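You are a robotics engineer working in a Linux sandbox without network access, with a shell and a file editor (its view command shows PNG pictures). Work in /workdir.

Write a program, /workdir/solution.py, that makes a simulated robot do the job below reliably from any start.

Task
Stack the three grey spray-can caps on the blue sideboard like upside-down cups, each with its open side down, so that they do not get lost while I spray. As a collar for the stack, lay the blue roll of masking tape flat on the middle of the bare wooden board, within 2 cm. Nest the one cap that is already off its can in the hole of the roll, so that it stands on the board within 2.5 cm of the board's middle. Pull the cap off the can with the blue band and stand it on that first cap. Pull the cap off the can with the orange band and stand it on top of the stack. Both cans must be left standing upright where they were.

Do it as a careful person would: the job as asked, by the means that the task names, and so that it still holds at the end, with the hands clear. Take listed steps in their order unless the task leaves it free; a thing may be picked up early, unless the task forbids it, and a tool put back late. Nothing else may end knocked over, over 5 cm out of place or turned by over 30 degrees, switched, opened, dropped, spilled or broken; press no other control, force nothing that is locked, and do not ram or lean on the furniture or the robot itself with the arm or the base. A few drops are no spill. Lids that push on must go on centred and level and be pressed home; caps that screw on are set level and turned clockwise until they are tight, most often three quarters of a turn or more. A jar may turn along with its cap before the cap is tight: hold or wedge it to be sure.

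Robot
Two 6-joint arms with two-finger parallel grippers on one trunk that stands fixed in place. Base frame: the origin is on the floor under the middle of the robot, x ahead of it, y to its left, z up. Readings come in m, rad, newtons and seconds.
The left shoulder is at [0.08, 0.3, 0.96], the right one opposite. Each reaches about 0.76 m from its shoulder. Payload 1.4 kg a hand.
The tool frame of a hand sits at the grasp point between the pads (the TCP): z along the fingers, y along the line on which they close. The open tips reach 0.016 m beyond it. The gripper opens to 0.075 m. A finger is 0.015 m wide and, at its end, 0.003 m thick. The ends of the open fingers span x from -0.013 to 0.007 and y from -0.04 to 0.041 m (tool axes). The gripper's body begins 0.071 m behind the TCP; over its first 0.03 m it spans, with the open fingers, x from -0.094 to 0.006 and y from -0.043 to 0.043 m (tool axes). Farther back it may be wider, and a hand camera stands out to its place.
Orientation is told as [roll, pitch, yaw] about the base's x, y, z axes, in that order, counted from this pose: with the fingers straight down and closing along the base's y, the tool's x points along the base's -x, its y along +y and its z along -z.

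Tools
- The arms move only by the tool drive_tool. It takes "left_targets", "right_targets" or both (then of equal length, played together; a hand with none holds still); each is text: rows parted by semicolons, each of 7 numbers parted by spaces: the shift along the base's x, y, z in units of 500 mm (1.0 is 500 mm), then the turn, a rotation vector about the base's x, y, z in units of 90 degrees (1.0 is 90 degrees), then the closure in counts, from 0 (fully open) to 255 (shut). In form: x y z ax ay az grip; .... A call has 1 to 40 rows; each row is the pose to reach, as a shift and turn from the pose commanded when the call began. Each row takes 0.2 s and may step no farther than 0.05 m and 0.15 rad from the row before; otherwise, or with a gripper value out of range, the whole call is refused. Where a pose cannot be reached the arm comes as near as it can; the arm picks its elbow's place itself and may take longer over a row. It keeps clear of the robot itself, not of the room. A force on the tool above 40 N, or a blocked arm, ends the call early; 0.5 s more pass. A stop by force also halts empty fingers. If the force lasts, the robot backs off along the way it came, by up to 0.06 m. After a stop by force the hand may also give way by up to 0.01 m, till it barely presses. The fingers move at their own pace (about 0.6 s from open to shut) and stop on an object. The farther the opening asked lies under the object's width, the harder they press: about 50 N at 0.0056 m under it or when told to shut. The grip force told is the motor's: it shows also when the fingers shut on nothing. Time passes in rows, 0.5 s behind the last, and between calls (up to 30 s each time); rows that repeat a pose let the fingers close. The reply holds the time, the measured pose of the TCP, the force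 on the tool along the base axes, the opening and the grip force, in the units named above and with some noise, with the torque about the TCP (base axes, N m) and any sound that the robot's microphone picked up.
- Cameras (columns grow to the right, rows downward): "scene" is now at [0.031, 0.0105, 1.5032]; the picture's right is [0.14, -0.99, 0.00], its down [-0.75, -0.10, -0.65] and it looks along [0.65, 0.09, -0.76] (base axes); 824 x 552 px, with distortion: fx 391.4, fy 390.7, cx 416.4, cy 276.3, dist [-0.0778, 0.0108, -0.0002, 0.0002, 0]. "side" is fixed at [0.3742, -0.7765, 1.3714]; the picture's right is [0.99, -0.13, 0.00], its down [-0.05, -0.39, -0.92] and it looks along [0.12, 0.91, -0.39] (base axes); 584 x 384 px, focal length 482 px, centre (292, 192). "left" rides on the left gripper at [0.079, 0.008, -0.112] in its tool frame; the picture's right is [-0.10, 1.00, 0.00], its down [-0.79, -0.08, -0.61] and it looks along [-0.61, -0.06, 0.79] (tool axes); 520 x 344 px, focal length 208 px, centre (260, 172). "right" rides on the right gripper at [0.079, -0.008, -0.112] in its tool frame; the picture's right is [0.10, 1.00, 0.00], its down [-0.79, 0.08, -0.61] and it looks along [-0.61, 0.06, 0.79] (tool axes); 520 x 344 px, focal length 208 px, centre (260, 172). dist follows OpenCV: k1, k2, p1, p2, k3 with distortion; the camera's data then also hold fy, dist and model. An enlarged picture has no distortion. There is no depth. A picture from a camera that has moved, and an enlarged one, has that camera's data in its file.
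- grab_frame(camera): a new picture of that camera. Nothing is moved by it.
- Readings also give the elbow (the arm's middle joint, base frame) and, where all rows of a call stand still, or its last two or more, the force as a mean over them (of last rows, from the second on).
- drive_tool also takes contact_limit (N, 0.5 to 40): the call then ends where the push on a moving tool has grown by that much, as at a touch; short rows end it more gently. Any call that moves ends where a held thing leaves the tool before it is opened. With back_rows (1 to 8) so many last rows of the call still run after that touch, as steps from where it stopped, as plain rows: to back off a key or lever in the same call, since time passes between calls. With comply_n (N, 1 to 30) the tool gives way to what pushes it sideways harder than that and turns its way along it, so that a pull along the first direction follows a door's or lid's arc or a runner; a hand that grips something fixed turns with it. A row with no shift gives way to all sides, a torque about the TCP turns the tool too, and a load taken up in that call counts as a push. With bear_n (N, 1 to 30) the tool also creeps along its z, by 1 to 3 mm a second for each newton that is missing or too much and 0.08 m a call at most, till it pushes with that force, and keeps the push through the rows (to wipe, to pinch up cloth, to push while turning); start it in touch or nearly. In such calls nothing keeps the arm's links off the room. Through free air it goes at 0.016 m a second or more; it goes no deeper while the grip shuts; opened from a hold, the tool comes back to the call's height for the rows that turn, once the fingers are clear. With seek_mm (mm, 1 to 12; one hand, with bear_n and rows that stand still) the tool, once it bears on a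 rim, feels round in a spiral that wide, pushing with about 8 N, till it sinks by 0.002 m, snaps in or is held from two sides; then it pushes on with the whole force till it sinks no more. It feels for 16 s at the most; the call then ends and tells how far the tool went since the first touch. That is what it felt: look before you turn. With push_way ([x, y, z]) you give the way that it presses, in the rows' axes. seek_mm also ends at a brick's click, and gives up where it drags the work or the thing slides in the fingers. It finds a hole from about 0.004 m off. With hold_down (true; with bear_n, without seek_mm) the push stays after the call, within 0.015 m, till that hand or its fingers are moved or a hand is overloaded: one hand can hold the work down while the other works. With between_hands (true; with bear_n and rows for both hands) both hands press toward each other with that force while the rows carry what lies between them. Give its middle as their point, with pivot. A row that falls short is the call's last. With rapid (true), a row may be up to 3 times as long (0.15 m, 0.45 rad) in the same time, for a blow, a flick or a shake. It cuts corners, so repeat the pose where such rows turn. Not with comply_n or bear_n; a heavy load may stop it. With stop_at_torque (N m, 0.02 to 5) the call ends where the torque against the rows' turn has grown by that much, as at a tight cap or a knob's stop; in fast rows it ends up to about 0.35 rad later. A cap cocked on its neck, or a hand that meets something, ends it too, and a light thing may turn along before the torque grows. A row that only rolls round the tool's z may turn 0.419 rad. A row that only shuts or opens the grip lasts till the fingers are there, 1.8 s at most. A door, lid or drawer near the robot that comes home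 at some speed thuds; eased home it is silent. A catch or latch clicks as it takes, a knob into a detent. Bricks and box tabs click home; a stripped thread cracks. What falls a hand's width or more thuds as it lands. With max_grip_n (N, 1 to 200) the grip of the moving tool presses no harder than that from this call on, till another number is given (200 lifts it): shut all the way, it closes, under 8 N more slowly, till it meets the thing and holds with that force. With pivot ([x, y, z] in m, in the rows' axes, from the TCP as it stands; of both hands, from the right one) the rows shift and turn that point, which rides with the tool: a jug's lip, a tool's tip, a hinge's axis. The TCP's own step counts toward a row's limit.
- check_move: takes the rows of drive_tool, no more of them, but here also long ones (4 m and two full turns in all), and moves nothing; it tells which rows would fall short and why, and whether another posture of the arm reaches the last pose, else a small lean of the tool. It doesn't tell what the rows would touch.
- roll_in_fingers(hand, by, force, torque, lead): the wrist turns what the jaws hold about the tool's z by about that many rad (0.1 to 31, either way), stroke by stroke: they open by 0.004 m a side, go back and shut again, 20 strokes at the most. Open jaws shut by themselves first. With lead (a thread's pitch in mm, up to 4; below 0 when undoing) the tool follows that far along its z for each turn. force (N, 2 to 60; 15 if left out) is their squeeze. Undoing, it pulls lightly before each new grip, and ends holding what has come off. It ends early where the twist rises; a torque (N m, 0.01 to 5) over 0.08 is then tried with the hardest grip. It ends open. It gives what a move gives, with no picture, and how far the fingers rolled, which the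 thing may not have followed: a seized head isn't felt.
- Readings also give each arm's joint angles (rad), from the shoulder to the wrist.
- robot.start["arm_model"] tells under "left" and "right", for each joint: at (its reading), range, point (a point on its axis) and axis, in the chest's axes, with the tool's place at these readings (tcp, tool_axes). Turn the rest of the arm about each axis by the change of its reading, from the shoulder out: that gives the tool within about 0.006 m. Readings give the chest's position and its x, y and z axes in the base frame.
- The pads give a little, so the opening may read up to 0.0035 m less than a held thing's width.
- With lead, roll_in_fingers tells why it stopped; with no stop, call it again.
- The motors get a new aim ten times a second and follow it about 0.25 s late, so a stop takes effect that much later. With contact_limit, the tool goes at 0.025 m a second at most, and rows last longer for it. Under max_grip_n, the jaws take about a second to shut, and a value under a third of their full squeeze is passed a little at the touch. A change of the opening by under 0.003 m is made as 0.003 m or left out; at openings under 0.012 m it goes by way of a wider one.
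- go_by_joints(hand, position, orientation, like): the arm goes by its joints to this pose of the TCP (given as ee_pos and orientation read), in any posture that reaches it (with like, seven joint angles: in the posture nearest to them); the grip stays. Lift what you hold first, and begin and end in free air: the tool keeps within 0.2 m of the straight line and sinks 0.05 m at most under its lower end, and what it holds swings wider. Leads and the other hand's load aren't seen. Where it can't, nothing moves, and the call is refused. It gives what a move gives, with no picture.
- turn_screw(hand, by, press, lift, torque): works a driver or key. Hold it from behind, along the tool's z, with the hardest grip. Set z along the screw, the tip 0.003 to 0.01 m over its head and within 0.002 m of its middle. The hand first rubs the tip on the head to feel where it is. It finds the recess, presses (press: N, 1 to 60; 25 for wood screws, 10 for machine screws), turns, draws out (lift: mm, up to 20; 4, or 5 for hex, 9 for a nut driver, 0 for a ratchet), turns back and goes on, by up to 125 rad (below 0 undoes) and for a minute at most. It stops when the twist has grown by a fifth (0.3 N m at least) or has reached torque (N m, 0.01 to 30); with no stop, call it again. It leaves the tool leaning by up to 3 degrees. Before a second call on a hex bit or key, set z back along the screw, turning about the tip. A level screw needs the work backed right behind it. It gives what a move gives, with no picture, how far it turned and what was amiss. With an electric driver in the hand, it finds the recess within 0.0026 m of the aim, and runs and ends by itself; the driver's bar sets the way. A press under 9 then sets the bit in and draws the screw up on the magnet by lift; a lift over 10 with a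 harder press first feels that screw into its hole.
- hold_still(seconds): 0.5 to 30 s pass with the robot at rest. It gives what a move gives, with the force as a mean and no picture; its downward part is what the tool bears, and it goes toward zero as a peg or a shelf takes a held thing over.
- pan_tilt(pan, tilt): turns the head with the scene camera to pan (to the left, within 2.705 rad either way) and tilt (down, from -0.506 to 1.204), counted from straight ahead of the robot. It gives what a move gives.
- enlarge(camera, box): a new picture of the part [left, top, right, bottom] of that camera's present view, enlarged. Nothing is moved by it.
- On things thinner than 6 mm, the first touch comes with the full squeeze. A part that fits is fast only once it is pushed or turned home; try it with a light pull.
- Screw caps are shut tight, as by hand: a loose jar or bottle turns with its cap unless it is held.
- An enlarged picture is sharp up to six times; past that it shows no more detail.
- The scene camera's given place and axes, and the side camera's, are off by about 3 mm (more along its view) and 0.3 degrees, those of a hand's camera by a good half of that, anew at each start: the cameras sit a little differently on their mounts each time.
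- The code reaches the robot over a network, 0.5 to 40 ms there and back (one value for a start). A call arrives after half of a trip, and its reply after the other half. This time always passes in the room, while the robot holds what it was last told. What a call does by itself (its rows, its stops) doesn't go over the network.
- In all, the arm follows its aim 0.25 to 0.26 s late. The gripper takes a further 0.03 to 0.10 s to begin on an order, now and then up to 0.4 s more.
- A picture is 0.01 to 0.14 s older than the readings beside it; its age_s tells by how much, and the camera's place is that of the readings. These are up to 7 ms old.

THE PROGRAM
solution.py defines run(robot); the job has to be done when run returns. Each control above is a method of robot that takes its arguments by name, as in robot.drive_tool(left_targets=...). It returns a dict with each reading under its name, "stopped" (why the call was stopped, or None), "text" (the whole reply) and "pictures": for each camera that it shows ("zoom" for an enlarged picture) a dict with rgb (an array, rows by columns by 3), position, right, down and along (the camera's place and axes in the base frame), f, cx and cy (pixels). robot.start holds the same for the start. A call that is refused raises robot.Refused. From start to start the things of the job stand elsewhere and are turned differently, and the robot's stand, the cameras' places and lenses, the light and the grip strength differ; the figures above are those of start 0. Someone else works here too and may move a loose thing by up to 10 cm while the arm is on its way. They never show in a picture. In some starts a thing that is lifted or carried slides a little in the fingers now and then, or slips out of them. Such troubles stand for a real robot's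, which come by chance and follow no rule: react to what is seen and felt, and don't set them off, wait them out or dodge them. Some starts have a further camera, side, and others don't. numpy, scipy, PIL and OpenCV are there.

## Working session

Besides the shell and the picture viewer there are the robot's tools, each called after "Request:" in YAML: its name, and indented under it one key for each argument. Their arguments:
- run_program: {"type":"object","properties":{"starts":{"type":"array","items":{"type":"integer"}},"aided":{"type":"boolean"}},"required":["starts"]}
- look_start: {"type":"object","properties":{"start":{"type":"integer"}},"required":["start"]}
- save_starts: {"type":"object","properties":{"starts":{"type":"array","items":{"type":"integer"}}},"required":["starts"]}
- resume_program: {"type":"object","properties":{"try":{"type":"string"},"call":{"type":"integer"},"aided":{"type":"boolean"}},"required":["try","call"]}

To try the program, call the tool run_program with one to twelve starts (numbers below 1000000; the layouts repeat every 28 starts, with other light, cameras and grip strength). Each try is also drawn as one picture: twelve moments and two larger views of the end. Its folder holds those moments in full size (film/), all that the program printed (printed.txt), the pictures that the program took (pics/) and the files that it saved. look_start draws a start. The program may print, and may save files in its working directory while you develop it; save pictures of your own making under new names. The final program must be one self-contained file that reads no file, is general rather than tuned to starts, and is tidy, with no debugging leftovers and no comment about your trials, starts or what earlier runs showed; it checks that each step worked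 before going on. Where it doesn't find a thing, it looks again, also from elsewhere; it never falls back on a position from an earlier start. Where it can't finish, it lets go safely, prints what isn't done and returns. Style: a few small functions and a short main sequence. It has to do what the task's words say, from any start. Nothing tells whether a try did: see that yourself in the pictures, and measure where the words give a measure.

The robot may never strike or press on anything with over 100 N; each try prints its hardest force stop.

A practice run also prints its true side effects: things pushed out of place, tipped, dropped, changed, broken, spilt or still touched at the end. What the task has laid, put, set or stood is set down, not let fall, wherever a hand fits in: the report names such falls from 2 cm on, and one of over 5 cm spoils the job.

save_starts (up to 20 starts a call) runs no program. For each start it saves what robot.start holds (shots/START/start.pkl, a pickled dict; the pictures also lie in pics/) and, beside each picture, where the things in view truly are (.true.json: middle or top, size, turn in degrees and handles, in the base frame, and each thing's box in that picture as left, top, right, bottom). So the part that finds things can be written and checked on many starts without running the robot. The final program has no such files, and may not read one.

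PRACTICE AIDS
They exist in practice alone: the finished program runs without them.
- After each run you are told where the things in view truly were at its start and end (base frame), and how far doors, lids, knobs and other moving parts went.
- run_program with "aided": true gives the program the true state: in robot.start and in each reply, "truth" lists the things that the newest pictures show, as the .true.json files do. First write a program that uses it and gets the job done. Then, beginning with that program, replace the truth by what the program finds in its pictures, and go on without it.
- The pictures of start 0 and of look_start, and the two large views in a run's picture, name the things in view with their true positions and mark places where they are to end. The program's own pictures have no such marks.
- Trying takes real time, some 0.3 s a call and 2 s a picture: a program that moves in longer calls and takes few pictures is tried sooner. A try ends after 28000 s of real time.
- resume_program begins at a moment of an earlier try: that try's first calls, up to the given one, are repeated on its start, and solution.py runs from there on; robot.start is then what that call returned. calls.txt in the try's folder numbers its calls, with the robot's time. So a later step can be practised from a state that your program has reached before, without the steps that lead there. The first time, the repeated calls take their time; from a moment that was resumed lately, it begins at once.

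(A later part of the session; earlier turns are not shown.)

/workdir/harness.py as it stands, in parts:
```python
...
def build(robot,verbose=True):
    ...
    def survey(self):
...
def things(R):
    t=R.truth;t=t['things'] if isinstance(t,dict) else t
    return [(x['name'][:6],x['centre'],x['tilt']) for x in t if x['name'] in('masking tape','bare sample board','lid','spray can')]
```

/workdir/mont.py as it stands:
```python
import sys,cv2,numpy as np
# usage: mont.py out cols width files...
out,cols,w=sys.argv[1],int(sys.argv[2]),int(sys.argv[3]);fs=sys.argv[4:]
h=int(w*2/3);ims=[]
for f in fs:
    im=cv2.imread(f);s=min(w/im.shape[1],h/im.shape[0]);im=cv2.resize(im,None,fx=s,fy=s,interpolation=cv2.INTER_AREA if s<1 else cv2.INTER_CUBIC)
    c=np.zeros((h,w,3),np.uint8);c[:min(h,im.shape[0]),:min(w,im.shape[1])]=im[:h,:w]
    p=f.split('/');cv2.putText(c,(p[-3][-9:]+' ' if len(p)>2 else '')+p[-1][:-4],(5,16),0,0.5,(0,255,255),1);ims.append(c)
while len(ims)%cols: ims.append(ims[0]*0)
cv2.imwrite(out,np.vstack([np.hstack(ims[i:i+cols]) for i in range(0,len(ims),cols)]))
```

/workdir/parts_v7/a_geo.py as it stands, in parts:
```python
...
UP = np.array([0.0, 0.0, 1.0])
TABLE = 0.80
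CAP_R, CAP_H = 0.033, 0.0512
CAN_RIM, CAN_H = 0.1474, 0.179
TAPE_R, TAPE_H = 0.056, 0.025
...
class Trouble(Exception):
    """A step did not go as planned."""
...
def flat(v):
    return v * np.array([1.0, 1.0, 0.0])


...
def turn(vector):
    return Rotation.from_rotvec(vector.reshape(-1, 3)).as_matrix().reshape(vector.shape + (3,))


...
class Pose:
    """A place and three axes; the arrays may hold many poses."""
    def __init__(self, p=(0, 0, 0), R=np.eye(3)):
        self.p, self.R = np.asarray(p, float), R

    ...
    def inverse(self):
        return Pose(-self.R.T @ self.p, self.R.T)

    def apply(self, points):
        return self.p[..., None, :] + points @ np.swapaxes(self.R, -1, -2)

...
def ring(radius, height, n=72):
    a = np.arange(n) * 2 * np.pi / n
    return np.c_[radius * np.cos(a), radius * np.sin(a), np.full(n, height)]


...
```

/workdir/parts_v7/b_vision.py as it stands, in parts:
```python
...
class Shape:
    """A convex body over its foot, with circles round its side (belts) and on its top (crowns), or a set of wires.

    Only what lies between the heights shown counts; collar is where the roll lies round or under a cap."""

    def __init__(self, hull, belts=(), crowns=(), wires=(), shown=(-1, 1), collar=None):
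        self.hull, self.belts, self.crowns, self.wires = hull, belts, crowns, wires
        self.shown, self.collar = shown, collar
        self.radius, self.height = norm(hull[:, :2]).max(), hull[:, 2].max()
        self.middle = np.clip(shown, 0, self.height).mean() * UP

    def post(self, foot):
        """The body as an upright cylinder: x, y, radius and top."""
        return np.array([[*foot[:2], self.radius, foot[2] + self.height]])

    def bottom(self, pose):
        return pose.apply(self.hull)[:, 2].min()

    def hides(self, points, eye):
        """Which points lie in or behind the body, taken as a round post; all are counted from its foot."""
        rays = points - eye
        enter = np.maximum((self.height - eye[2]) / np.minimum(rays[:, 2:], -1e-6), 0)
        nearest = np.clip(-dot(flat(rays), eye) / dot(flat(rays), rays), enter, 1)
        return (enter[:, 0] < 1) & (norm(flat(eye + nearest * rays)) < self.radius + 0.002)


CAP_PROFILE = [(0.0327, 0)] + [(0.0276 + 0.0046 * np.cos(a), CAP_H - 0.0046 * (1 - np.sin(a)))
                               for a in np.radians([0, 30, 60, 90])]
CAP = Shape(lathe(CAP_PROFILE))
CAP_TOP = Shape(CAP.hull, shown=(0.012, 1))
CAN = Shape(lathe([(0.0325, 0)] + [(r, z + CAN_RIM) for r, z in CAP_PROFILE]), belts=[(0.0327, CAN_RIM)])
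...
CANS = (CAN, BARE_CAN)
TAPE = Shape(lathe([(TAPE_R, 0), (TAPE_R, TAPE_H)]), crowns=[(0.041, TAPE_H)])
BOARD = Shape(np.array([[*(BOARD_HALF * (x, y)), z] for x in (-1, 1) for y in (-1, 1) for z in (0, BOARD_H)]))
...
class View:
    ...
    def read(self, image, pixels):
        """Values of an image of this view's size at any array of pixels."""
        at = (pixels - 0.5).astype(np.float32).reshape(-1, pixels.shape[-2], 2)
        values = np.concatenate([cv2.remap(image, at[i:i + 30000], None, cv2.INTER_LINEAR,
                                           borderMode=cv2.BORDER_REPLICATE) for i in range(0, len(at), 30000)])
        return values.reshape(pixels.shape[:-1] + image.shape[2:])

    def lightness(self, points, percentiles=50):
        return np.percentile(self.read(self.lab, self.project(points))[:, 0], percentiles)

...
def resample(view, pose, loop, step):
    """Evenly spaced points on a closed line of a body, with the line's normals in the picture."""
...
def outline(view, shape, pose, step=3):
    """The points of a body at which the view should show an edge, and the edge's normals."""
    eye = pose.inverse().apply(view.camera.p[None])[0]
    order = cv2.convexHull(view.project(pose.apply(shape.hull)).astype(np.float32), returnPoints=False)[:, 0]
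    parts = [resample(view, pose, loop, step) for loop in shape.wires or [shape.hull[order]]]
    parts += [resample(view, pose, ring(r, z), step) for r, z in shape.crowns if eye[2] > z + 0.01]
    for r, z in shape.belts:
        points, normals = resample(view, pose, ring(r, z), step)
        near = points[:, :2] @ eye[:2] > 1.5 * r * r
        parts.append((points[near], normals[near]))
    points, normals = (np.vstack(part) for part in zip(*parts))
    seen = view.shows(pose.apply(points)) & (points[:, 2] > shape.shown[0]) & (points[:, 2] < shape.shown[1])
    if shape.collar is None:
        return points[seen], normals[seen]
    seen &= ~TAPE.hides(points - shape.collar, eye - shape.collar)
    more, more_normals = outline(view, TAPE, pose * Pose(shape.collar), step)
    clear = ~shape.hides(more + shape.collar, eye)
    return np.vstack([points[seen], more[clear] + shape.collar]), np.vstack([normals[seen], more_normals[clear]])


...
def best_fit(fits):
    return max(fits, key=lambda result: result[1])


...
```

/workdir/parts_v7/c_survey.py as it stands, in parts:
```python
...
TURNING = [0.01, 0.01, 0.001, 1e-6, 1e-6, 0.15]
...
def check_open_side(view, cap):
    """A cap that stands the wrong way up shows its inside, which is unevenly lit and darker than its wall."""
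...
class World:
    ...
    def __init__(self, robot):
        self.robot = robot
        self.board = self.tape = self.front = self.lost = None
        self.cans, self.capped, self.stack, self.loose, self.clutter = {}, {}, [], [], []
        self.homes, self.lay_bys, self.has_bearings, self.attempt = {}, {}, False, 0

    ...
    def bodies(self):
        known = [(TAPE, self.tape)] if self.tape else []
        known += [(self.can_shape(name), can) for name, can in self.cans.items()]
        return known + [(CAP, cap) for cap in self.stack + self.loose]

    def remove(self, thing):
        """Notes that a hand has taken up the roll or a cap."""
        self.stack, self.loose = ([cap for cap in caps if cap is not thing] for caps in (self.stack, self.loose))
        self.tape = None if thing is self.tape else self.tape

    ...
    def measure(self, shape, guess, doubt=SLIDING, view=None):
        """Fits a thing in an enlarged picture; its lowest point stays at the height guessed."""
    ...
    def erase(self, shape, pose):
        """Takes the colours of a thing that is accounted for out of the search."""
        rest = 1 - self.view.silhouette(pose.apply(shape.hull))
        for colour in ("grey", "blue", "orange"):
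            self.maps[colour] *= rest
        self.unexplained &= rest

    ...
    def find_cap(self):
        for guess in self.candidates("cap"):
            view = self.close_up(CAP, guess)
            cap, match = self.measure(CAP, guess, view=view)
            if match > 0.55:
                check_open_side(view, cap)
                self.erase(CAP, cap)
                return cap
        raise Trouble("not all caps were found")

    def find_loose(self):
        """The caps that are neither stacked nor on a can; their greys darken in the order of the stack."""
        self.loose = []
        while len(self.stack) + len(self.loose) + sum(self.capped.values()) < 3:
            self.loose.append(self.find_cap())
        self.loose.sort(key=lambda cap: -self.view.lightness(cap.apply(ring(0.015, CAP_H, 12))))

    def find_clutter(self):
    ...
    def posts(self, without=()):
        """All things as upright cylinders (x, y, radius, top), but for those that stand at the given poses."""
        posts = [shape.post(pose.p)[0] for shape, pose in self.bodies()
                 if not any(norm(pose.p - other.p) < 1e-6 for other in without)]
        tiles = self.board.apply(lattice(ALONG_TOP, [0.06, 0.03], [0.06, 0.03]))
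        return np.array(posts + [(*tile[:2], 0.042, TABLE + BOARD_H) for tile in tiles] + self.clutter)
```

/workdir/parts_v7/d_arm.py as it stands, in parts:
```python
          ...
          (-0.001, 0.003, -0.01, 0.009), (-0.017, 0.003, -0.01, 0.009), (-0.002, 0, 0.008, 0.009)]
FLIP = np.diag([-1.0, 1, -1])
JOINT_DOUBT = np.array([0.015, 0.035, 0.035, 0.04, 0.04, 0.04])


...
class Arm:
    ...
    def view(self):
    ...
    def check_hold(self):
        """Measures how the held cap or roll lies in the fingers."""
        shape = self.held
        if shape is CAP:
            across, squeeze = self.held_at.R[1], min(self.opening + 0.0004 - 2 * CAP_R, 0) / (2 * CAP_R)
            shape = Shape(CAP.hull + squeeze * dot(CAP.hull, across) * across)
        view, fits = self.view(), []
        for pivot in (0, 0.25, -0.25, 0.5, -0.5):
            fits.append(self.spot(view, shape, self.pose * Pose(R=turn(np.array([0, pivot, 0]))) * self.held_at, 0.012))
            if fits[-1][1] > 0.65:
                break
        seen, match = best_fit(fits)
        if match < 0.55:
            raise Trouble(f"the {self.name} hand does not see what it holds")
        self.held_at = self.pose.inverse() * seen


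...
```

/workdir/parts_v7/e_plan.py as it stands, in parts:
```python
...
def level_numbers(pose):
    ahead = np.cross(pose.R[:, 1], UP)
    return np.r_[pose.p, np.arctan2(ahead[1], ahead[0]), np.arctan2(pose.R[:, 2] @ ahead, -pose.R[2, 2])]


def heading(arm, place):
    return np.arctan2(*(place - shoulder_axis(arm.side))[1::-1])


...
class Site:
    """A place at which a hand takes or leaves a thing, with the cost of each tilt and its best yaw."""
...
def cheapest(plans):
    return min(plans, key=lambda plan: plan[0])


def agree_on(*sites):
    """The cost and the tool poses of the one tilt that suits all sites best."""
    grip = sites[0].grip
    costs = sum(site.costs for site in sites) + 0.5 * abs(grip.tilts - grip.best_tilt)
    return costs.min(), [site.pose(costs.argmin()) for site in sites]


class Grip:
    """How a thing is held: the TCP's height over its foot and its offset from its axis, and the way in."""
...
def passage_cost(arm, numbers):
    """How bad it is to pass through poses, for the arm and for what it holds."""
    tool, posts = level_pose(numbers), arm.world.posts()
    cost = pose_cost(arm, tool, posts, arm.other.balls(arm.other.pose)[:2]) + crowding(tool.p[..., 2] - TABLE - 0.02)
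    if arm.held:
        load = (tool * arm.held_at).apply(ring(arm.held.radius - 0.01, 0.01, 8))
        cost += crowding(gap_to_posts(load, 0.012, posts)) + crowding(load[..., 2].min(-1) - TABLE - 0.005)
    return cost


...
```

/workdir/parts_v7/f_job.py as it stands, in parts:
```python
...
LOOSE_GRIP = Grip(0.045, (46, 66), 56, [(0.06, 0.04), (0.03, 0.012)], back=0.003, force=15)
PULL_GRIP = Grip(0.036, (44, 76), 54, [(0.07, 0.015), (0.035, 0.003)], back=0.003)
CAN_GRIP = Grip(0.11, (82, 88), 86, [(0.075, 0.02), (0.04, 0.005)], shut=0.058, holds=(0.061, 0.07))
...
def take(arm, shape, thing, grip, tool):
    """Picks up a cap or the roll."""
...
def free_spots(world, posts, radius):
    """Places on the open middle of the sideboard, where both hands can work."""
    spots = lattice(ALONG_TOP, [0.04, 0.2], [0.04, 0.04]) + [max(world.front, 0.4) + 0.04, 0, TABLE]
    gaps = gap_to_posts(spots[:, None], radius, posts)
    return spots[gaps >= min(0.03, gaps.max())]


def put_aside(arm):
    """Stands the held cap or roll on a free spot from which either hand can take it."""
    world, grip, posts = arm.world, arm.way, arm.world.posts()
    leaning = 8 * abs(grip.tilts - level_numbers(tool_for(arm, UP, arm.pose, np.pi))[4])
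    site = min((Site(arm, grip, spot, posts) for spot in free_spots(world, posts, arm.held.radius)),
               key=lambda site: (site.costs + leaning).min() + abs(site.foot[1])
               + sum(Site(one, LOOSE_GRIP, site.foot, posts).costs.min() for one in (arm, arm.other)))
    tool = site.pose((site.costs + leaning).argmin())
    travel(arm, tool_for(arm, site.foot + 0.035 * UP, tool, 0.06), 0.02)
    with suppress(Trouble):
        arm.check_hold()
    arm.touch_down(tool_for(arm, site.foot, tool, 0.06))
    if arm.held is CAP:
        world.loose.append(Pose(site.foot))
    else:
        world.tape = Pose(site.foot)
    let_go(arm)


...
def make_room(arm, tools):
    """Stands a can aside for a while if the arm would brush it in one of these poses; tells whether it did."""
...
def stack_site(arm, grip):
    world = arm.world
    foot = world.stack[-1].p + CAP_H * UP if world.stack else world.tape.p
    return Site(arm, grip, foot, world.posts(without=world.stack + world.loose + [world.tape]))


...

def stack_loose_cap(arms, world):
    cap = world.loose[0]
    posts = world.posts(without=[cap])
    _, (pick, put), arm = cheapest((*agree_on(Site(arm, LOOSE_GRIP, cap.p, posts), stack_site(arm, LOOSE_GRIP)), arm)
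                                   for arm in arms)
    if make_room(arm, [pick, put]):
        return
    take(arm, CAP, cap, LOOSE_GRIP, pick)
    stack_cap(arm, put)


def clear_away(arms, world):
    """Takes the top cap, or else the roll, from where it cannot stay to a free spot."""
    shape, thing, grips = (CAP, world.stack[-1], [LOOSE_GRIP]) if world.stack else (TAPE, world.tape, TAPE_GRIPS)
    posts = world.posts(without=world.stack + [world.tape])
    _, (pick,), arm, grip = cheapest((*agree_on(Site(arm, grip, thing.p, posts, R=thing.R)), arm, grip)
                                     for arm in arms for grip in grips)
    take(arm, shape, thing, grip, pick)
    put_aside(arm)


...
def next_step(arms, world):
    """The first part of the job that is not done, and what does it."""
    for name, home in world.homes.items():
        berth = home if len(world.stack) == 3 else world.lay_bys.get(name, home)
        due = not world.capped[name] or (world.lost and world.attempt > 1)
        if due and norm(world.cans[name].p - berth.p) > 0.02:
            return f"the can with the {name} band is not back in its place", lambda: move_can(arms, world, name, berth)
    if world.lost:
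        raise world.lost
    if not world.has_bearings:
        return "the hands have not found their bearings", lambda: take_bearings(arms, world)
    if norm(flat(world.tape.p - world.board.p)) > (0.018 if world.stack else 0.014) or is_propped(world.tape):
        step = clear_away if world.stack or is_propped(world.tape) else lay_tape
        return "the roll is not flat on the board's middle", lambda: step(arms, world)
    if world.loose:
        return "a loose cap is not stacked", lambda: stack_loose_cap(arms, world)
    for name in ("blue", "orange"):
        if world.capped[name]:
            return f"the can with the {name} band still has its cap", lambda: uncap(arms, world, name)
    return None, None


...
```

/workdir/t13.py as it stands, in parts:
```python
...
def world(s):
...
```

```bash
cd /workdir && cat stub_main.py; cat stub_seat.py; cat harness.py; cat dev2.py | head -80; cat shots/0/pics/*scene*.true.json 2>/dev/null | head -c 1500; ls shots | tr '\n' ' '
```

```text
import sys; sys.path.insert(0,'/workdir')
import harness
def run(robot):
    g,robot=harness.build(robot)
    g['run'](robot)
import sys; sys.path.insert(0,'/workdir')
import harness
def run(robot):
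    g,robot=harness.build(robot)
    real=g['is_seated'];veto=[1,0, 1,1,1,0, 1,1,0]
    def is_seated(arm,foot):
        ok=real(arm,foot)
        return ok and not (veto and veto.pop(0))
    g['is_seated']=is_seated
    g['run'](robot)
"""dev only: builds the module from parts and logs what it does"""
import glob,pickle,time,numpy as np,cv2,os
from dev2 import overlay
np.set_printoptions(precision=4,suppress=True,linewidth=200)
def build(robot,verbose=True):
    g={}
    for f in sorted(glob.glob('/workdir/parts/*.py')): exec(compile(open(f).read(),f,'exec'),g)
    os.makedirs('fits',exist_ok=True)
    class R:
        Refused=robot.Refused;start=robot.start;n=0;truth=None;seen=None;known=[];t=0;last=None
        def __getattr__(s,name):
            def call(**k):
                r=getattr(robot,name)(**k);R.n+=1;R.t=r.get('time',R.t);R.last=r
                if r.get('truth'):
                    R.truth=r['truth'];T=things(R)
                    if T!=R.seen:
                        new=[t for t in T if t not in R.known];R.known+=new;R.seen=T
                        if new:say('    T',*new)
                if r.get('stopped'):say('STOP',r['stopped'])
                for l in r['text'].split('\n'):
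                    if 'out of reach' in l or 'short' in l: say('SHORT',l[:150])
                    if 'sound' in l or 'heard' in l: say('SOUND',l)
                return r
            return call
    log=open('log.txt','w')
    def say(*a):
        print('#%d %.0fs'%(R.n,R.t),*a,flush=True,file=log)
        if a[0] in('STOP','TROUBLE') or a[0][:3] in('Set','The') or a[0][0] in 'TN' and a[0]!='TRUTH' or a[0]=='SOUND' and 'pop' not in a[1]:print('#%d'%R.n,*[str(x)[:110] for x in a])
    names={id(v):k for k,v in g.items() if isinstance(v,g['Shape'])}
    fit0=g['fit'];cnt=[0]
    def fit(view,shape,guess,doubt,*a):
        pose,q=fit0(view,shape,guess,doubt,*a);cnt[0]+=1
        tilt=np.degrees(np.arccos(min(1,pose.R[:,2]@guess.R[:,2])))
        say('  fit',names.get(id(shape),'held' if shape.collar is None else 'pile'),'scene' if view.camera.p[2]>1.3 else 'hand',pose.p.round(4),'d',((pose.p-guess.p)*1e3).round(1),'tilt %.1f q %.2f'%(tilt,q))
        cv2.imwrite('fits/%03d_%03d.jpg'%(R.n,cnt[0]),overlay(g,view,[(shape,guess,(0,0,255)),(shape,pose,(0,255,0))],1.0 if view.size[0]>600 else 1.5))
        return pose,q
    g['fit']=fit
    def wrap(name):
        f=g[name]
        def w(*a,**k):
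            say('>',name,*[getattr(x,'name',x) for x in a if isinstance(x,(str,g['Arm']))]);return f(*a,**k)
        g[name]=w
    for n in('shut_on','take_bearings','lay_tape','stack_cap','stack_loose_cap','park','let_go','uncap','pull','set_down','stand_up','recover','carry_can','plan_pull','pull_apart','put_aside','move_can','clear_away','stand_can','hover'):
        if n in g: wrap(n)
    A=g['Arm'];s0=A.settle;g0=A.grip
    def settle(self,pose,*a,**k):
        n=R.n;s0(self,pose,*a,**k)
        say('  settle',self.name[0],pose.p.round(3),'yt',np.degrees(g['level_numbers'](pose)[3:]).round(0),'calls',R.n-n,'miss',((self.pose.p-pose.p)*1e3).round(1),'lead',((self.command.p-self.reading.p)*1e3).round(0),'slack %d'%(self.balls(pose)[2]*1e3))
    def grip(self,*a,**k):
        g0(self,*a,**k);say('  grip',self.name[0],a,'->',self.opening,R.last[self.name+'_grasp_force'])
    t0=A.touch_down
    def touch_down(self,pose,*a,**k):
        n=R.n;t0(self,pose,*a,**k)
        say('  down',self.name[0],'calls',R.n-n,'miss',((self.pose.p-pose.p)*1e3).round(1),'lead',((self.command.p-self.reading.p)*1e3).round(0),'F',R.last[self.name+'_ft_force'])
    A.touch_down=touch_down
    si0=A.sight
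    def sight(self,*a,**k):
        r=si0(self,*a,**k)
        if len(a)>2: say('  corr',self.name[0],(self.correction.p*1e3).round(),np.degrees(g['rotvec'](self.correction.R)).round(1))
        return r
    A.sight=sight
    l0=A.learn
    def learn(self,*a):
        l0(self,*a);say('  offsets',self.name[0],np.degrees(self.offsets).round(1))
    A.learn=learn
    r0=g['route']
    def route(arm,goal,*a):
        t=time.process_time();P=r0(arm,goal,*a);c=g['passage_cost'](arm,np.array([g['level_numbers'](p) for p in [arm.pose]+P]))
        say('  route',arm.name[0],goal.p.round(3),np.degrees(g['level_numbers'](goal)[3:]).round(),'n',len(P),'cost %.1f %.1f %.1f'%(c[0],c.max(),c[-1]),'cpu %.1f'%(time.process_time()-t));return P
    g['route']=route;g['print']=say
    d0=g['drive'];g['LOG']=[1]
    def drive(moves,**k):
        try: d0(moves,**k)
        finally:
          if g['LOG'][0] or len(moves)>1:
            for a in moves: say('    d',a.name[0],a.pose.p.round(4),'yt',np.degrees(g['level_numbers'](a.pose)[3:]).round(1),'lead',((a.command.p-a.reading.p)*1e3).round(0),np.degrees(g['rotvec'](a.command.R@a.reading.R.T)).round(1),'F',R.last.get(a.name+'_ft_force'),a.opening)
    g['drive']=drive
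    i0=g['is_seated']
    def is_seated(arm,foot):
        c=arm.pose*arm.held_at;ok=i0(arm,foot);say('SEATED' if ok else 'Not seated',((c.p-foot)*1e3).round(1),np.degrees(np.arccos(c.R[2,2])).round(1));return ok
    g['is_seated']=is_seated
    A.settle=settle;A.grip=grip;g['say']=say;g['RR']=R
    W=g['World'];v0=W.survey
    def survey(self):
        v0(self)
        if self.lost: return
        say('SURVEY board',self.board.p[:2],'tape',self.tape.p,'stack',[c.p for c in self.stack],'loose',[c.p for c in self.loose],{k:(c.p[:2],bool(self.capped[k])) for k,c in self.cans.items()})
        v=self.view;im=v.rgb[:,:,::-1].copy();im[self.unexplained>0]//=2
        for x,y,r,top in self.clutter:
            a,b=v.project(np.array([[x,y,.8],[x,y,top]])).astype(int);cv2.line(im,tuple(a),tuple(b),(0,255,255),1);cv2.circle(im,tuple(a),2,(0,0,255),-1)
        cv2.imwrite('fits/%03d_survey.jpg'%R.n,im)
        if R.truth: say('TRUTH',things(R))
    W.survey=survey
    return g,R()
def things(R):
    t=R.truth;t=t['things'] if isinstance(t,dict) else t
    return [(x['name'][:6],x['centre'],x['tilt']) for x in t if x['name'] in('masking tape','bare sample board','lid','spray can')]
import pickle,sys,time
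import numpy as np
np.set_printoptions(precision=4,suppress=True,linewidth=200)
def load(*names):
    g={}
    for n in names: exec(compile(open(f'/workdir/parts/{n}.py').read(),n,'exec'),g)
    return g
def overlay(g,view,items,sc=1.5):
    import cv2
    im=cv2.resize(view.rgb[:,:,::-1].copy(),None,fx=sc,fy=sc,interpolation=cv2.INTER_CUBIC)
    for shape,pose,col in items:
        pts,n=g['outline'](view,shape,pose,5)
        if not len(pts): continue
        for u in view.project(pose.apply(pts)): cv2.circle(im,(int((u[0]*sc-.5)*16),int((u[1]*sc-.5)*16)),14,col,-1,cv2.LINE_AA,4)
    return im
{"time_s": 0.0, "things": [{"name": "masking tape", "centre": [0.41, 0.242, 0.812], "size": [0.112, 0.112, 0.025], "yaw": -73.0, "tilt": 0, "foot_top_z": [0.8, 0.825], "box": [301, 320, 358, 375]}, {"name": "bare sample board", "centre": [0.649, -0.065, 0.809], "size": [0.19, 0.13, 0.018], "yaw": -98.0, "tilt": 0, "foot_top_z": [0.8, 0.818], "box": [438, 246, 527, 307]}, {"name": "lid", "centre": [0.44, -0.03, 0.826], "size": [0.066, 0.066, 0.051], "yaw": 90.0, "tilt": 0, "foot_top_z": [0.8, 0.851], "box": [448, 327, 481, 367]}, {"name": "spray can", "centre": [0.568, 0.252, 0.889], "size": [0.066, 0.066, 0.179], "yaw": -36.0, "tilt": 0, "foot_top_z": [0.8, 0.979], "box": [319, 245, 359, 301]}, {"name": "lid", "centre": [0.568, 0.252, 0.973], "size": [0.066, 0.066, 0.051], "yaw": -36.0, "tilt": 0, "foot_top_z": [0.947, 0.999], "box": [314, 216, 350, 256]}, {"name": "spray can", "centre": [0.551, -0.222, 0.889], "size": [0.066, 0.066, 0.179], "yaw": 77.0, "tilt": 0, "foot_top_z": [0.8, 0.979], "box": [538, 272, 588, 331]}, {"name": "lid", "centre": [0.551, -0.222, 0.973], "size": [0.066, 0.066, 0.051], "yaw": 77.0, "tilt": 0, "foot_top_z": [0.947, 0.999], "box": [556, 245, 598, 287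]}, {"name": "dial", "centre": [0.45, 0.45, 0.848], "moves": "turns", "axis": [0.0, 0.0, -1.0], "pivot": [0.45, 0.45, 0.839], "now": 0.0, "shut_open": [0.0, 355.0], "box": [222, 296, 251, 325]}, {"name": "kitchen timer", "centre": [0.45, 0.45, 0.817], "size": [0.062, 0.062, 0.034], "yaw": 90.0, "tilt0 1 10 11 12 13 14 15 16 17 18 19 2 20 21 22 23 24 25 26 27 28 29 3 30 31 32 33 34 35 36 37 38 39 4 5 6 7 8 9 
```

```bash
cd /workdir && python3 mont.py /tmp/m.png 3 520 runs/051_start579/pics/292_zoom.png runs/051_start579/pics/293_zoom.png runs/051_start579/pics/303_zoom.png runs/051_start579/pics/305_left.png runs/051_start579/pics/340_left.png runs/051_start579/pics/354_left.png
```

```text
(no output)
```

View /tmp/m.png

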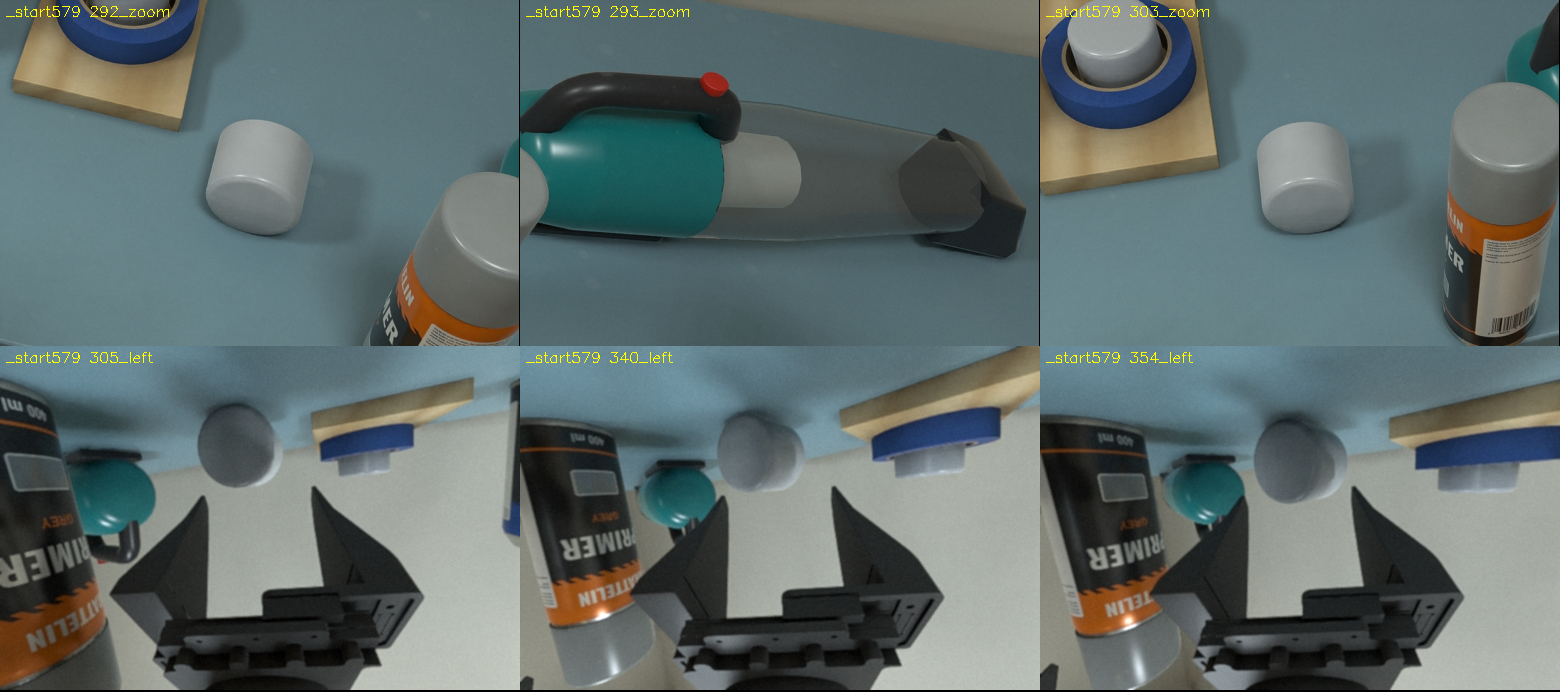

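```bash
cd /workdir && ls runs/043_start402/pics | grep png | tail -75 | tr '\n' ' '; cat t36.py | head -50
```

```text
412_zoom.png 413_zoom.png 414_zoom.png 415_zoom.png 416_zoom.png 419_right.png 422_right.png 425_right.png 460_left.png 467_left.png 471_left.png 477_left.png 479_left.png 490_left.png 521_left.png 522_left.png 529_left.png 530_left.png 534_left.png 535_left.png 539_left.png 540_left.png 547_left.png 548_left.png 555_left.png 556_left.png 567_left.png 568_left.png 585_scene.png 586_zoom.png 587_zoom.png 588_zoom.png 589_zoom.png 590_zoom.png 591_zoom.png 593_right.png 596_right.png 606_right.png 609_right.png 619_scene.png 620_zoom.png 621_zoom.png 622_zoom.png 623_zoom.png 624_zoom.png 625_zoom.png 627_right.png 634_right.png 644_right.png 651_right.png 656_right.png 659_right.png 661_right.png 664_right.png 667_right.png 668_right.png 671_right.png 672_right.png 682_right.png 683_right.png 703_scene.png 704_zoom.png 705_zoom.png 706_zoom.png 707_zoom.png 708_zoom.png 710_right.png 713_right.png 718_right.png 752_scene.png 753_zoom.png 754_zoom.png 755_zoom.png 756_zoom.png 757_zoom.png import pickle,numpy as np,cv2
R=pickle.load(open('/tmp/capfeat.pkl','rb'));print(len(R))
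for r in R:
    r['d']=np.median(r['top'])-np.median(r['side']);r['rel']=r['d']/np.median(r['side']);r['sp']=np.subtract(*np.percentile(r['top'],[90,10]))
def show(key,rev=False,n=10):
    print(key)
    for r in sorted(R,key=lambda r:r[key],reverse=rev)[:n]: print('  ',r['run'],r['pic'],r['kind'],'top %.1f side %.1f d %.1f spread %.1f'%(np.median(r['top']),np.median(r['side']),r['d'],r['sp']))
show('d',n=14);show('sp',True)
print('d pct',np.percentile([r['d'] for r in R],[5,25,50,75,95]).round(1))
S=sorted(R,key=lambda r:r['d'])[:16]
ims=[cv2.resize(r['crop'][:,:,::-1],(220,240)) for r in S]
for im,r in zip(ims,S):cv2.putText(im,r['run'][-3:]+' %.1f'%r['d'],(3,16),0,0.55,(0,0,255),2)
cv2.imwrite('/tmp/feat.png',np.vstack([np.hstack(ims[:8]),np.hstack(ims[8:])]))
```

```bash
cd /workdir && P=runs/043_start402/pics; python3 mont.py /tmp/m.png 3 520 $P/591_zoom.png $P/625_zoom.png $P/754_zoom.png $P/593_right.png $P/596_right.png $P/609_right.png
```

```text
(no output)
```

View /tmp/m.png

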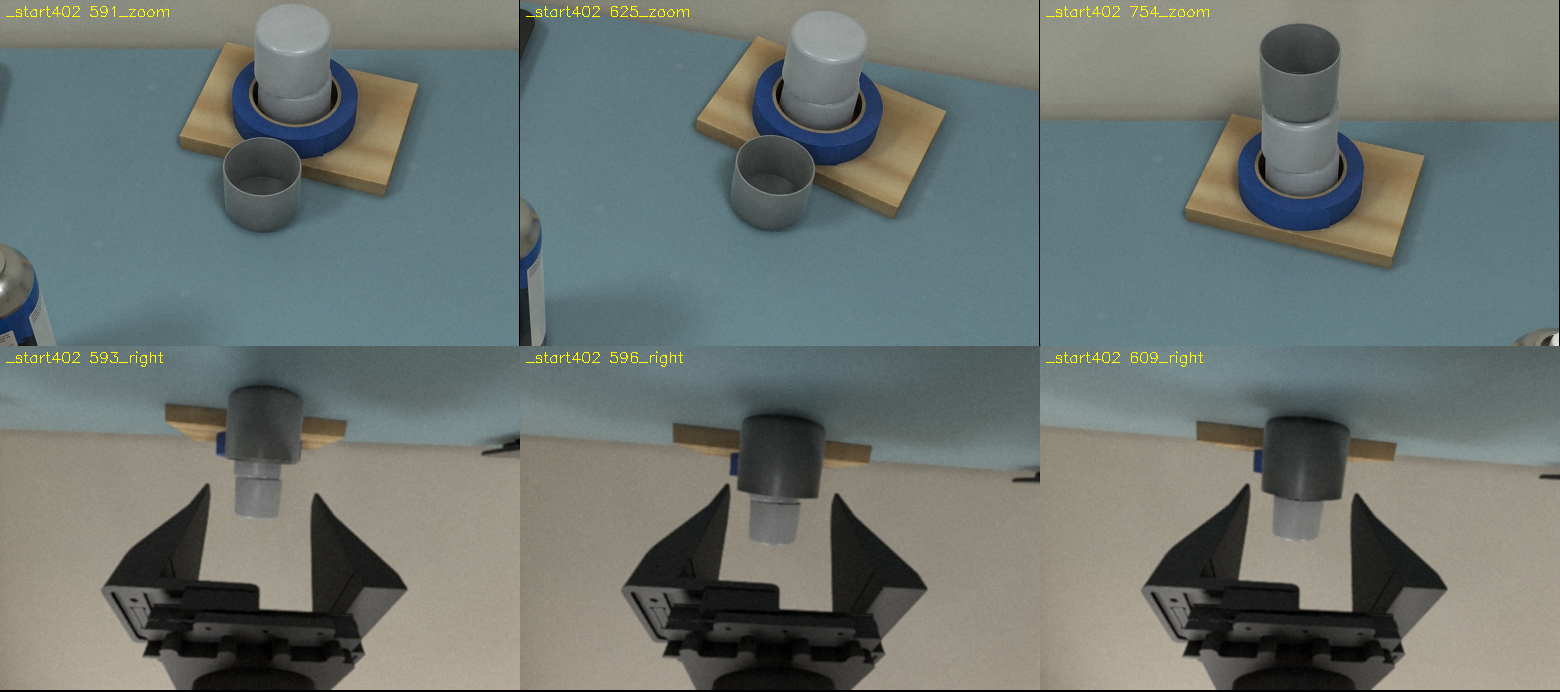

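```bash
cd /workdir && diff -r parts parts_v7 && echo "parts==v7"; cat ed.py; python3 - <<'E'
import re
def sub(f,a,b,n=1):
    p='/workdir/parts/'+f;s=open(p).read();assert s.count(a)==n,(f,a,s.count(a));open(p,'w').write(s.replace(a,b))
# ---- vision
sub('b_vision.py','''    """A convex body over its foot, with circles round its side (belts) and on its top (crowns), or a set of wires.
''','''    """A convex body over its foot, with circles round its side (belts) and on its ends (mouths), or a set of wires.
''')
sub('b_vision.py','''    def __init__(self, hull, belts=(), crowns=(), wires=(), shown=(-1, 1), collar=None):
        self.hull, self.belts, self.crowns, self.wires = hull, belts, crowns, wires''','''    def __init__(self, hull, belts=(), mouths=(), wires=(), shown=(-1, 1), collar=None):
        self.hull, self.belts, self.mouths, self.wires = hull, belts, mouths, wires''')
sub('b_vision.py','''CAP_PROFILE = [''','''def tipped(quarters):
    """A cap's own frame, counted from the spot that it rests on, after quarter turns that tip its top toward x."""
    R = turn(np.array([0, quarters * np.pi / 2, 0]))
    pose = Pose(-flat(R @ CAP.middle), R)
    return pose + -CAP.bottom(pose) * UP


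CAP_PROFILE = [''')
sub('b_vision.py','''CAP_TOP = Shape(''','''TUMBLED = [Shape(pose.apply(CAP.hull), mouths=[(0.0318, pose * Pose(R=FLIP))]) for pose in map(tipped, (1, 2, 3))]
CAPS = [CAP, *TUMBLED]
CAP_TOP = Shape(''')
sub('b_vision.py','crowns=[(0.041, TAPE_H)]','mouths=[(0.041, Pose(TAPE_H * UP))]')
sub('b_vision.py','''    parts += [resample(view, pose, ring(r, z), step) for r, z in shape.crowns if eye[2] > z + 0.01]
''','''    parts += [resample(view, pose, end.apply(ring(r, 0)), step) for r, end in shape.mouths
              if (eye - end.p) @ end.R[:, 2] > 0.01]
''')
sub('d_arm.py','FLIP = np.diag([-1.0, 1, -1])\n','')
sub('a_geo.py','TABLE = 0.80\n','FLIP = np.diag([-1.0, 1, -1])\nTABLE = 0.80\n')
# ---- survey
sub('c_survey.py','self.cans, self.capped, self.stack, self.loose, self.clutter = {}, {}, [], [], []','self.cans, self.capped, self.loose, self.stack, self.clutter = {}, {}, {}, [], []')
sub('c_survey.py','''        return known + [(CAP, cap) for cap in self.stack + self.loose]''','''        return known + [(CAP, cap) for cap in self.stack] + [(shape, cap) for cap, shape in self.loose.items()]''')
sub('c_survey.py','''        self.stack, self.loose = ([cap for cap in caps if cap is not thing] for caps in (self.stack, self.loose))
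''','''        self.loose.pop(thing, None)
        self.stack = [cap for cap in self.stack if cap is not thing]
''')
sub('c_survey.py','''            cap, match = self.measure(CAP, guess, view=view)
            if match > 0.55:
                check_open_side(view, cap)
                self.erase(CAP, cap)
                return cap
''','''            ways = [(CAPS[0], 0), (CAPS[2], 0)] + [(CAPS[3], yaw) for yaw in np.arange(12) * np.pi / 6]
            cap, match, shape = best_fit([(*self.measure(shape, guess * Pose(R=turn(yaw * UP)), TURNING, view), shape)
                                          for shape, yaw in ways])
            if match > 0.55:
                self.erase(shape, cap)
                return cap, shape
''')
sub('c_survey.py','''        self.loose = []
        while len(self.stack) + len(self.loose) + sum(self.capped.values()) < 3:
            self.loose.append(self.find_cap())
        self.loose.sort(key=lambda cap: -self.view.lightness(cap.apply(ring(0.015, CAP_H, 12))))
''','''        self.loose = {}
        while len(self.stack) + len(self.loose) + sum(self.capped.values()) < 3:
            self.loose.update([self.find_cap()])
''')
# ---- plan
sub('e_plan.py','''        load = (tool * arm.held_at).apply(ring(arm.held.radius - 0.01, 0.01, 8))
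''','''        ends = [ring(arm.held.radius - 0.01, height, 8) for height in (0.01, arm.held.height - 0.01)]
        load = (tool * arm.held_at).apply(np.vstack(ends))
''')
# ---- job
sub('f_job.py','''PULL_GRIP = Grip(''','''TUMBLED_GRIP = Grip(0.04, (50, 62), 58, LOOSE_GRIP.stages, back=0.004, force=15)
TIPPED_GRIP = Grip(0.03, (-40, -20), -32, [(-0.03, 0.05)])
PULL_GRIP = Grip(''')
sub('f_job.py','''    site = min((Site(arm, grip, spot, posts) for spot in free_spots(world, posts, arm.held.radius)),
''','''    taker = arm.other if grip is TIPPED_GRIP else arm
    site = min((Site(arm, grip, spot, posts, facing=heading(taker, spot))
                for spot in free_spots(world, posts, arm.held.radius)),
''')
sub('f_job.py','''    if arm.held is CAP:
        world.loose.append(Pose(site.foot))
    else:''','''    if arm.held in CAPS:
        world.loose[Pose(site.foot)] = arm.held
    else:''')
sub('f_job.py','without=world.stack + world.loose + [world.tape]','without=[*world.stack, *world.loose, world.tape]')
sub('f_job.py','''def stack_loose_cap(arms, world):
    cap = world.loose[0]
''','''def stack_loose_cap(arms, world):
    """Stacks the lightest of the loose caps; their greys darken in the order of the stack."""
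    cap = max(world.loose, key=lambda cap: world.view.lightness(cap.apply(ring(0.015, CAP_H, 12))))
''')
sub('f_job.py','''def clear_away(arms, world):''','''def tip_over(arms, world, cap):
    """Gives a tumbled cap a quarter turn away from the hand; three at the most bring it upright."""
    def plan(arm, quarters, **how):
        cost, (pick,) = agree_on(Site(arm, TUMBLED_GRIP, cap.p, world.posts(without=[cap]), **how))
        return cost - quarters, arm, quarters, pick

    yaw = np.arctan2(cap.R[1, 0], cap.R[0, 0])
    _, arm, quarters, pick = cheapest(
        [plan(arm, CAPS.index(world.loose[cap])) for arm in arms] if world.loose[cap] in (CAPS[0], CAPS[2]) else
        [plan(arm, quarters, facing=facing, leeway=0) for arm in arms for quarters, facing in ((3, yaw), (1, yaw + np.pi))])
    if make_room(arm, [pick]):
        return
    cap.R = turn(level_numbers(pick)[3] * UP)
    take(arm, CAPS[quarters], cap, TUMBLED_GRIP, pick)
    arm.held, arm.way = CAPS[(quarters + 1) % 4], TIPPED_GRIP
    arm.held_at = arm.held_at * tipped(quarters) * tipped(quarters + 1).inverse()
    put_aside(arm)


def clear_away(arms, world):''')
sub('f_job.py','''    if world.loose:
        return "a loose cap''','''    for cap, shape in world.loose.items():
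        if shape in TUMBLED:
            return "a cap does not stand with its open side down", lambda: tip_over(arms, world, cap)
    if world.loose:
        return "a loose cap''')
sub('d_arm.py','''        shape = self.held
        if shape is CAP:''','''        if self.opening < self.way.holds[0]:
            raise Trouble(f"the {self.name} hand has lost what it held")
        shape = self.held
        if shape is CAP:''')
E
cat t30.py | head -60; ls t*.py -t | head -8
```

```text
parts==v7
A,B,C,D,E,F=['/workdir/parts/'+n+'.py' for n in 'a_geo b_vision c_survey d_arm e_plan f_job'.split()];H='/workdir/harness.py'
def sub(p,a,b,n=1):
    s=open(p).read();assert s.count(a)>=1,(p,a);open(p,'w').write(s.replace(a,b) if n==0 else s.replace(a,b,n))
def between(p,a,b,new):
    s=open(p).read();i=s.index(a);j=s.index(b,i) if b else len(s);open(p,'w').write(s[:i]+new+s[j:])
"""rank of the true can among candidates when nothing has been erased"""
from t27 import *
from multiprocessing import Pool
def job(a):
    run,f,T=a;w=World(None);w.view=V(f);w.maps=colour_maps(w.view);out=[]
    for name in('orange','blue'):
        C=list(w.candidates(name));d=[min(norm(c.p[:2]-np.array(t[1][:2])) for t in T if t[0]=='spray ') for c in C]
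        if not d or d[0]>0.025: out.append((run,f[-14:],name,np.round(d,3).tolist()))
    return out
jobs=[]
for run in sorted(glob.glob('runs/03[4568]_*')):
    if not os.path.exists(run+'/log.txt'): continue
    L=open(run+'/log.txt').read().split('\n');P=picmap(run);S=sorted(n for n,f in P.items() if 'scene' in f)
    for i,l in enumerate(L):
        if 'SURVEY' in l and 'TRUTH' in L[i+1]:
            n=int(l.split()[0][1:]);f=P[max(s for s in S if s<=n+1)]
            if os.path.exists(f): jobs.append((run,f,ast.literal_eval(L[i+1].split('TRUTH ')[1])))
print(len(jobs))
with Pool(4) as p:
    for o in p.map(job,jobs):
        for x in o: print(x)
t38.py
t37.py
t36.py
t35.py
t34.py
t33.py
t32.py
t31.py
```

```bash
cd /workdir && python3 - <<'E'
from ed import *
sub(H,"    fit0=g['fit'];cnt=[0]\n","    names.update({id(s):'TIP%d'%(i+1) for i,s in enumerate(g.get('TUMBLED',[]))})\n    fit0=g['fit'];cnt=[0]\n")
sub(H,"'stand_can','hover'):","'stand_can','hover','tip_over'):")
sub(H,"'loose',[c.p for c in self.loose]","'loose',[(c.p,g['CAPS'].index(s),round(float(np.degrees(np.arctan2(c.R[1,0],c.R[0,0]))))) for c,s in self.loose.items()]")
sub(H,"return [(x['name'][:6],x['centre'],x['tilt']) for x in t","return [(x['name'][:6],x['centre'],x['tilt'])+((x['yaw'],) if x['tilt']>30 else ()) for x in t")
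E
cat > stub_tip.py <<'E'
import sys; sys.path.insert(0,'/workdir')
import harness, numpy as np
def run(robot):
    g,robot=harness.build(robot)
    say=g['say'];Trouble=g['Trouble']
    world=g['World'](robot)
    arms=left,right=g['Arm'](robot,world,'left'),g['Arm'](robot,world,'right')
    left.other,right.other=right,left
    g['unfold'](arms);world.survey();g['take_bearings'](arms,world)
    for k in range(6):
        try:
            g['free_hands'](arms);world.survey()
            if world.lost: raise world.lost
            cap=next(iter(world.loose))
            say('Tip',k,g['CAPS'].index(world.loose[cap]),cap.p.round(3),[t for t in harness.things(g['RR']) if t[0]=='lid' and t[1][2]<0.9])
            g['tip_over'](arms,world,cap)
            world.attempt=0
        except (Trouble,robot.Refused) as t:
            say('Setback',t);world.attempt+=1
    g['free_hands'](arms);world.survey()
E
cp stub_tip.py solution.py; cat lg.sh
```

```text
#!/bin/bash
# lg.sh run from to [grep -v pattern]
awk -v a=$2 -v b=$3 '{n=substr($1,2)+0} n>=a && n<=b' runs/$1/log.txt | grep -v TRUTH | grep -vE "${4:-zzzz}" | cut -c1-${5:-170}
```

Request:
run_program:
  starts: [0,1]
  aided: true

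```text
start 0: the program ran to its end; ended at 539 s after 347 calls; force stops 0; side effects: none; picture: runs/058_start0/film.png
truly, at the start (base frame, m): masking tape middle [0.41, 0.242, 0.812], turned -73.0 degrees; bare sample board middle [0.649, -0.065, 0.809], turned -98.0 degrees; lid middle [0.44, -0.03, 0.826], turned 90.0 degrees; spray can middle [0.568, 0.252, 0.889], turned -36.0 degrees; lid middle [0.568, 0.252, 0.973], turned -36.0 degrees; spray can middle [0.551, -0.222, 0.889], turned 77.0 degrees; lid middle [0.551, -0.222, 0.973], turned 77.0 degrees; dial middle [0.45, 0.45, 0.848], turned to 0.0 degrees (shut 0.0, open 355.0); kitchen timer middle [0.45, 0.45, 0.817], turned 90.0 degrees; kitchen scale middle [0.64, 0.4, 0.809], turned 90.0 degrees; hand vacuum middle [0.52, -0.521, 0.876], turned 100.0 degrees; top sideboard drawer middle [0.474, -0.15, 0.63], slid to 0.0 (shut 0.0, open 0.308)
truly, at the end (base frame, m): masking tape middle [0.41, 0.242, 0.812], turned -73.0 degrees; bare sample board middle [0.649, -0.065, 0.809], turned -98.0 degrees; lid middle [0.406, 0.0, 0.826], turned -166.0 degrees; spray can middle [0.568, 0.252, 0.889], turned -36.0 degrees; lid middle [0.568, 0.252, 0.973], turned -36.0 degrees; spray can middle [0.551, -0.222, 0.889], turned 77.0 degrees; lid middle [0.551, -0.222, 0.973], turned 77.0 degrees; hand vacuum power button middle [0.506, -0.442, 0.952], slid to -0.0 (shut 0.0, open 0.002); dial middle [0.45, 0.45, 0.848], turned to 0.0 degrees (shut 0.0, open 355.0); kitchen timer middle [0.45, 0.45, 0.817], turned 90.0 degrees; hand vacuum middle [0.52, -0.521, 0.876], turned 100.0 degrees; kitchen scale middle [0.64, 0.4, 0.809], turned 90.0 degrees
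truly, parts that move: dial turns from 0 (shut) to 355 (open) degrees: 0 at the start, 0 to 0 on the way, 0 at the end; top sideboard drawer slides from 0 (shut) to 308 (open) mm: 0 at the start, 0 to 0 on the way, 0 at the end; hand vacuum power button slides from 0 (shut) to 2 (open) mm: -0 at the start, -0 to -0 on the way, -0 at the end; kitchen scale tare button slides from 0 (shut) to 2 (open) mm: -0 at the start, -0 to -0 on the way, -0 at the end; middle sideboard drawer slides from 0 (shut) to 308 (open) mm: 0 at the start, 0 to 0 on the way, 0 at the end
#45 Tip 0 0 [ 0.441 -0.03   0.8  ] [('lid', [0.44, -0.03, 0.826], 0)]
#94 Tip 1 3 [0.395 0.006 0.8  ] [('lid', [0.393, 0.006, 0.832], 90, 155.0)]
#152 Tip 2 0 [ 0.411 -0.001  0.8  ] [('lid', [0.409, -0.001, 0.826], 0)]
#198 Tip 3 3 [ 0.398 -0.035  0.8  ] [('lid', [0.396, -0.035, 0.833], 90, 155.0)]
#255 Tip 4 0 [ 0.409 -0.001  0.8  ] [('lid', [0.408, -0.001, 0.826], 0)]
#301 Tip 5 3 [ 0.404 -0.037  0.8  ] [('lid', [0.402, -0.037, 0.833], 90, -26.0)]

start 1: the program ran to its end; ended at 360 s after 239 calls; force stops 0; side effects: none; picture: runs/058_start1/film.png
truly, at the start (base frame, m): masking tape middle [0.478, 0.012, 0.812], turned 6.0 degrees; bare sample board middle [0.647, -0.116, 0.809], turned 74.0 degrees; lid middle [0.46, -0.139, 0.826], turned 90.0 degrees; spray can middle [0.595, 0.091, 0.889], turned -15.0 degrees; lid middle [0.595, 0.091, 0.973], turned -15.0 degrees; spray can middle [0.432, -0.238, 0.889], turned 40.0 degrees; lid middle [0.432, -0.238, 0.973], turned 40.0 degrees; dial middle [0.47, 0.341, 0.848], turned to 0.0 degrees (shut 0.0, open 355.0); kitchen timer middle [0.47, 0.341, 0.817], turned 90.0 degrees; kitchen scale middle [0.66, 0.291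, 0.809], turned 90.0 degrees; hand vacuum power button middle [0.556, -0.442, 0.952], slid to -0.0 (shut 0.0, open 0.002); top sideboard drawer middle [0.524, -0.15, 0.63], slid to 0.0 (shut 0.0, open 0.308); hand vacuum middle [0.57, -0.521, 0.876], turned 100.0 degrees; kitchen scale tare button middle [0.746, 0.346, 0.819], slid to -0.0 (shut 0.0, open 0.002)
truly, at the end (base frame, m): masking tape middle [0.478, 0.012, 0.812], turned 6.0 degrees; bare sample board middle [0.647, -0.116, 0.809], turned 74.0 degrees; lid middle [0.433, 0.154, 0.832], turned 169.0 degrees; spray can middle [0.595, 0.091, 0.889], turned -15.0 degrees; lid middle [0.595, 0.091, 0.973], turned -15.0 degrees; spray can middle [0.427, -0.241, 0.889], turned 38.0 degrees; lid middle [0.427, -0.241, 0.973], turned 38.0 degrees; hand vacuum power button middle [0.556, -0.442, 0.952], slid to -0.0 (shut 0.0, open 0.002); dial middle [0.47, 0.341, 0.848], turned to 0.0 degrees (shut 0.0, open 355.0); kitchen timer middle [0.47, 0.341, 0.817], turned 90.0 degrees; hand vacuum middle [0.57, -0.521, 0.876], turned 100.0 degrees
truly, parts that move: dial turns from 0 (shut) to 355 (open) degrees: 0 at the start, 0 to 0 on the way, 0 at the end; hand vacuum power button slides from 0 (shut) to 2 (open) mm: -0 at the start, -0 to -0 on the way, -0 at the end; top sideboard drawer slides from 0 (shut) to 308 (open) mm: 0 at the start, 0 to 0 on the way, 0 at the end; kitchen scale tare button slides from 0 (shut) to 2 (open) mm: -0 at the start, -0 to -0 on the way, -0 at the end; left sideboard door turns from 0 (shut) to 108 (open) degrees: 0 at the start, 0 to 0 on the way, 0 at the end; middle sideboard drawer slides from 0 (shut) to 308 (open) mm: 0 at the start, 0 to 0 on the way, 0 at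 the end
#45 Tip 0 0 [ 0.463 -0.139  0.8  ] [('lid', [0.46, -0.139, 0.826], 0)]
#108 Setback not all caps were found
#116 Tip 2 3 [0.435 0.162 0.8  ] [('lid', [0.433, 0.161, 0.832], 90, 169.0)]
#160 Tip 3 0 [ 0.486 -0.123  0.8  ] [('lid', [0.48, -0.122, 0.826], 180, -38.0)]
#217 Setback not all caps were found
#228 Setback not all caps were found
```

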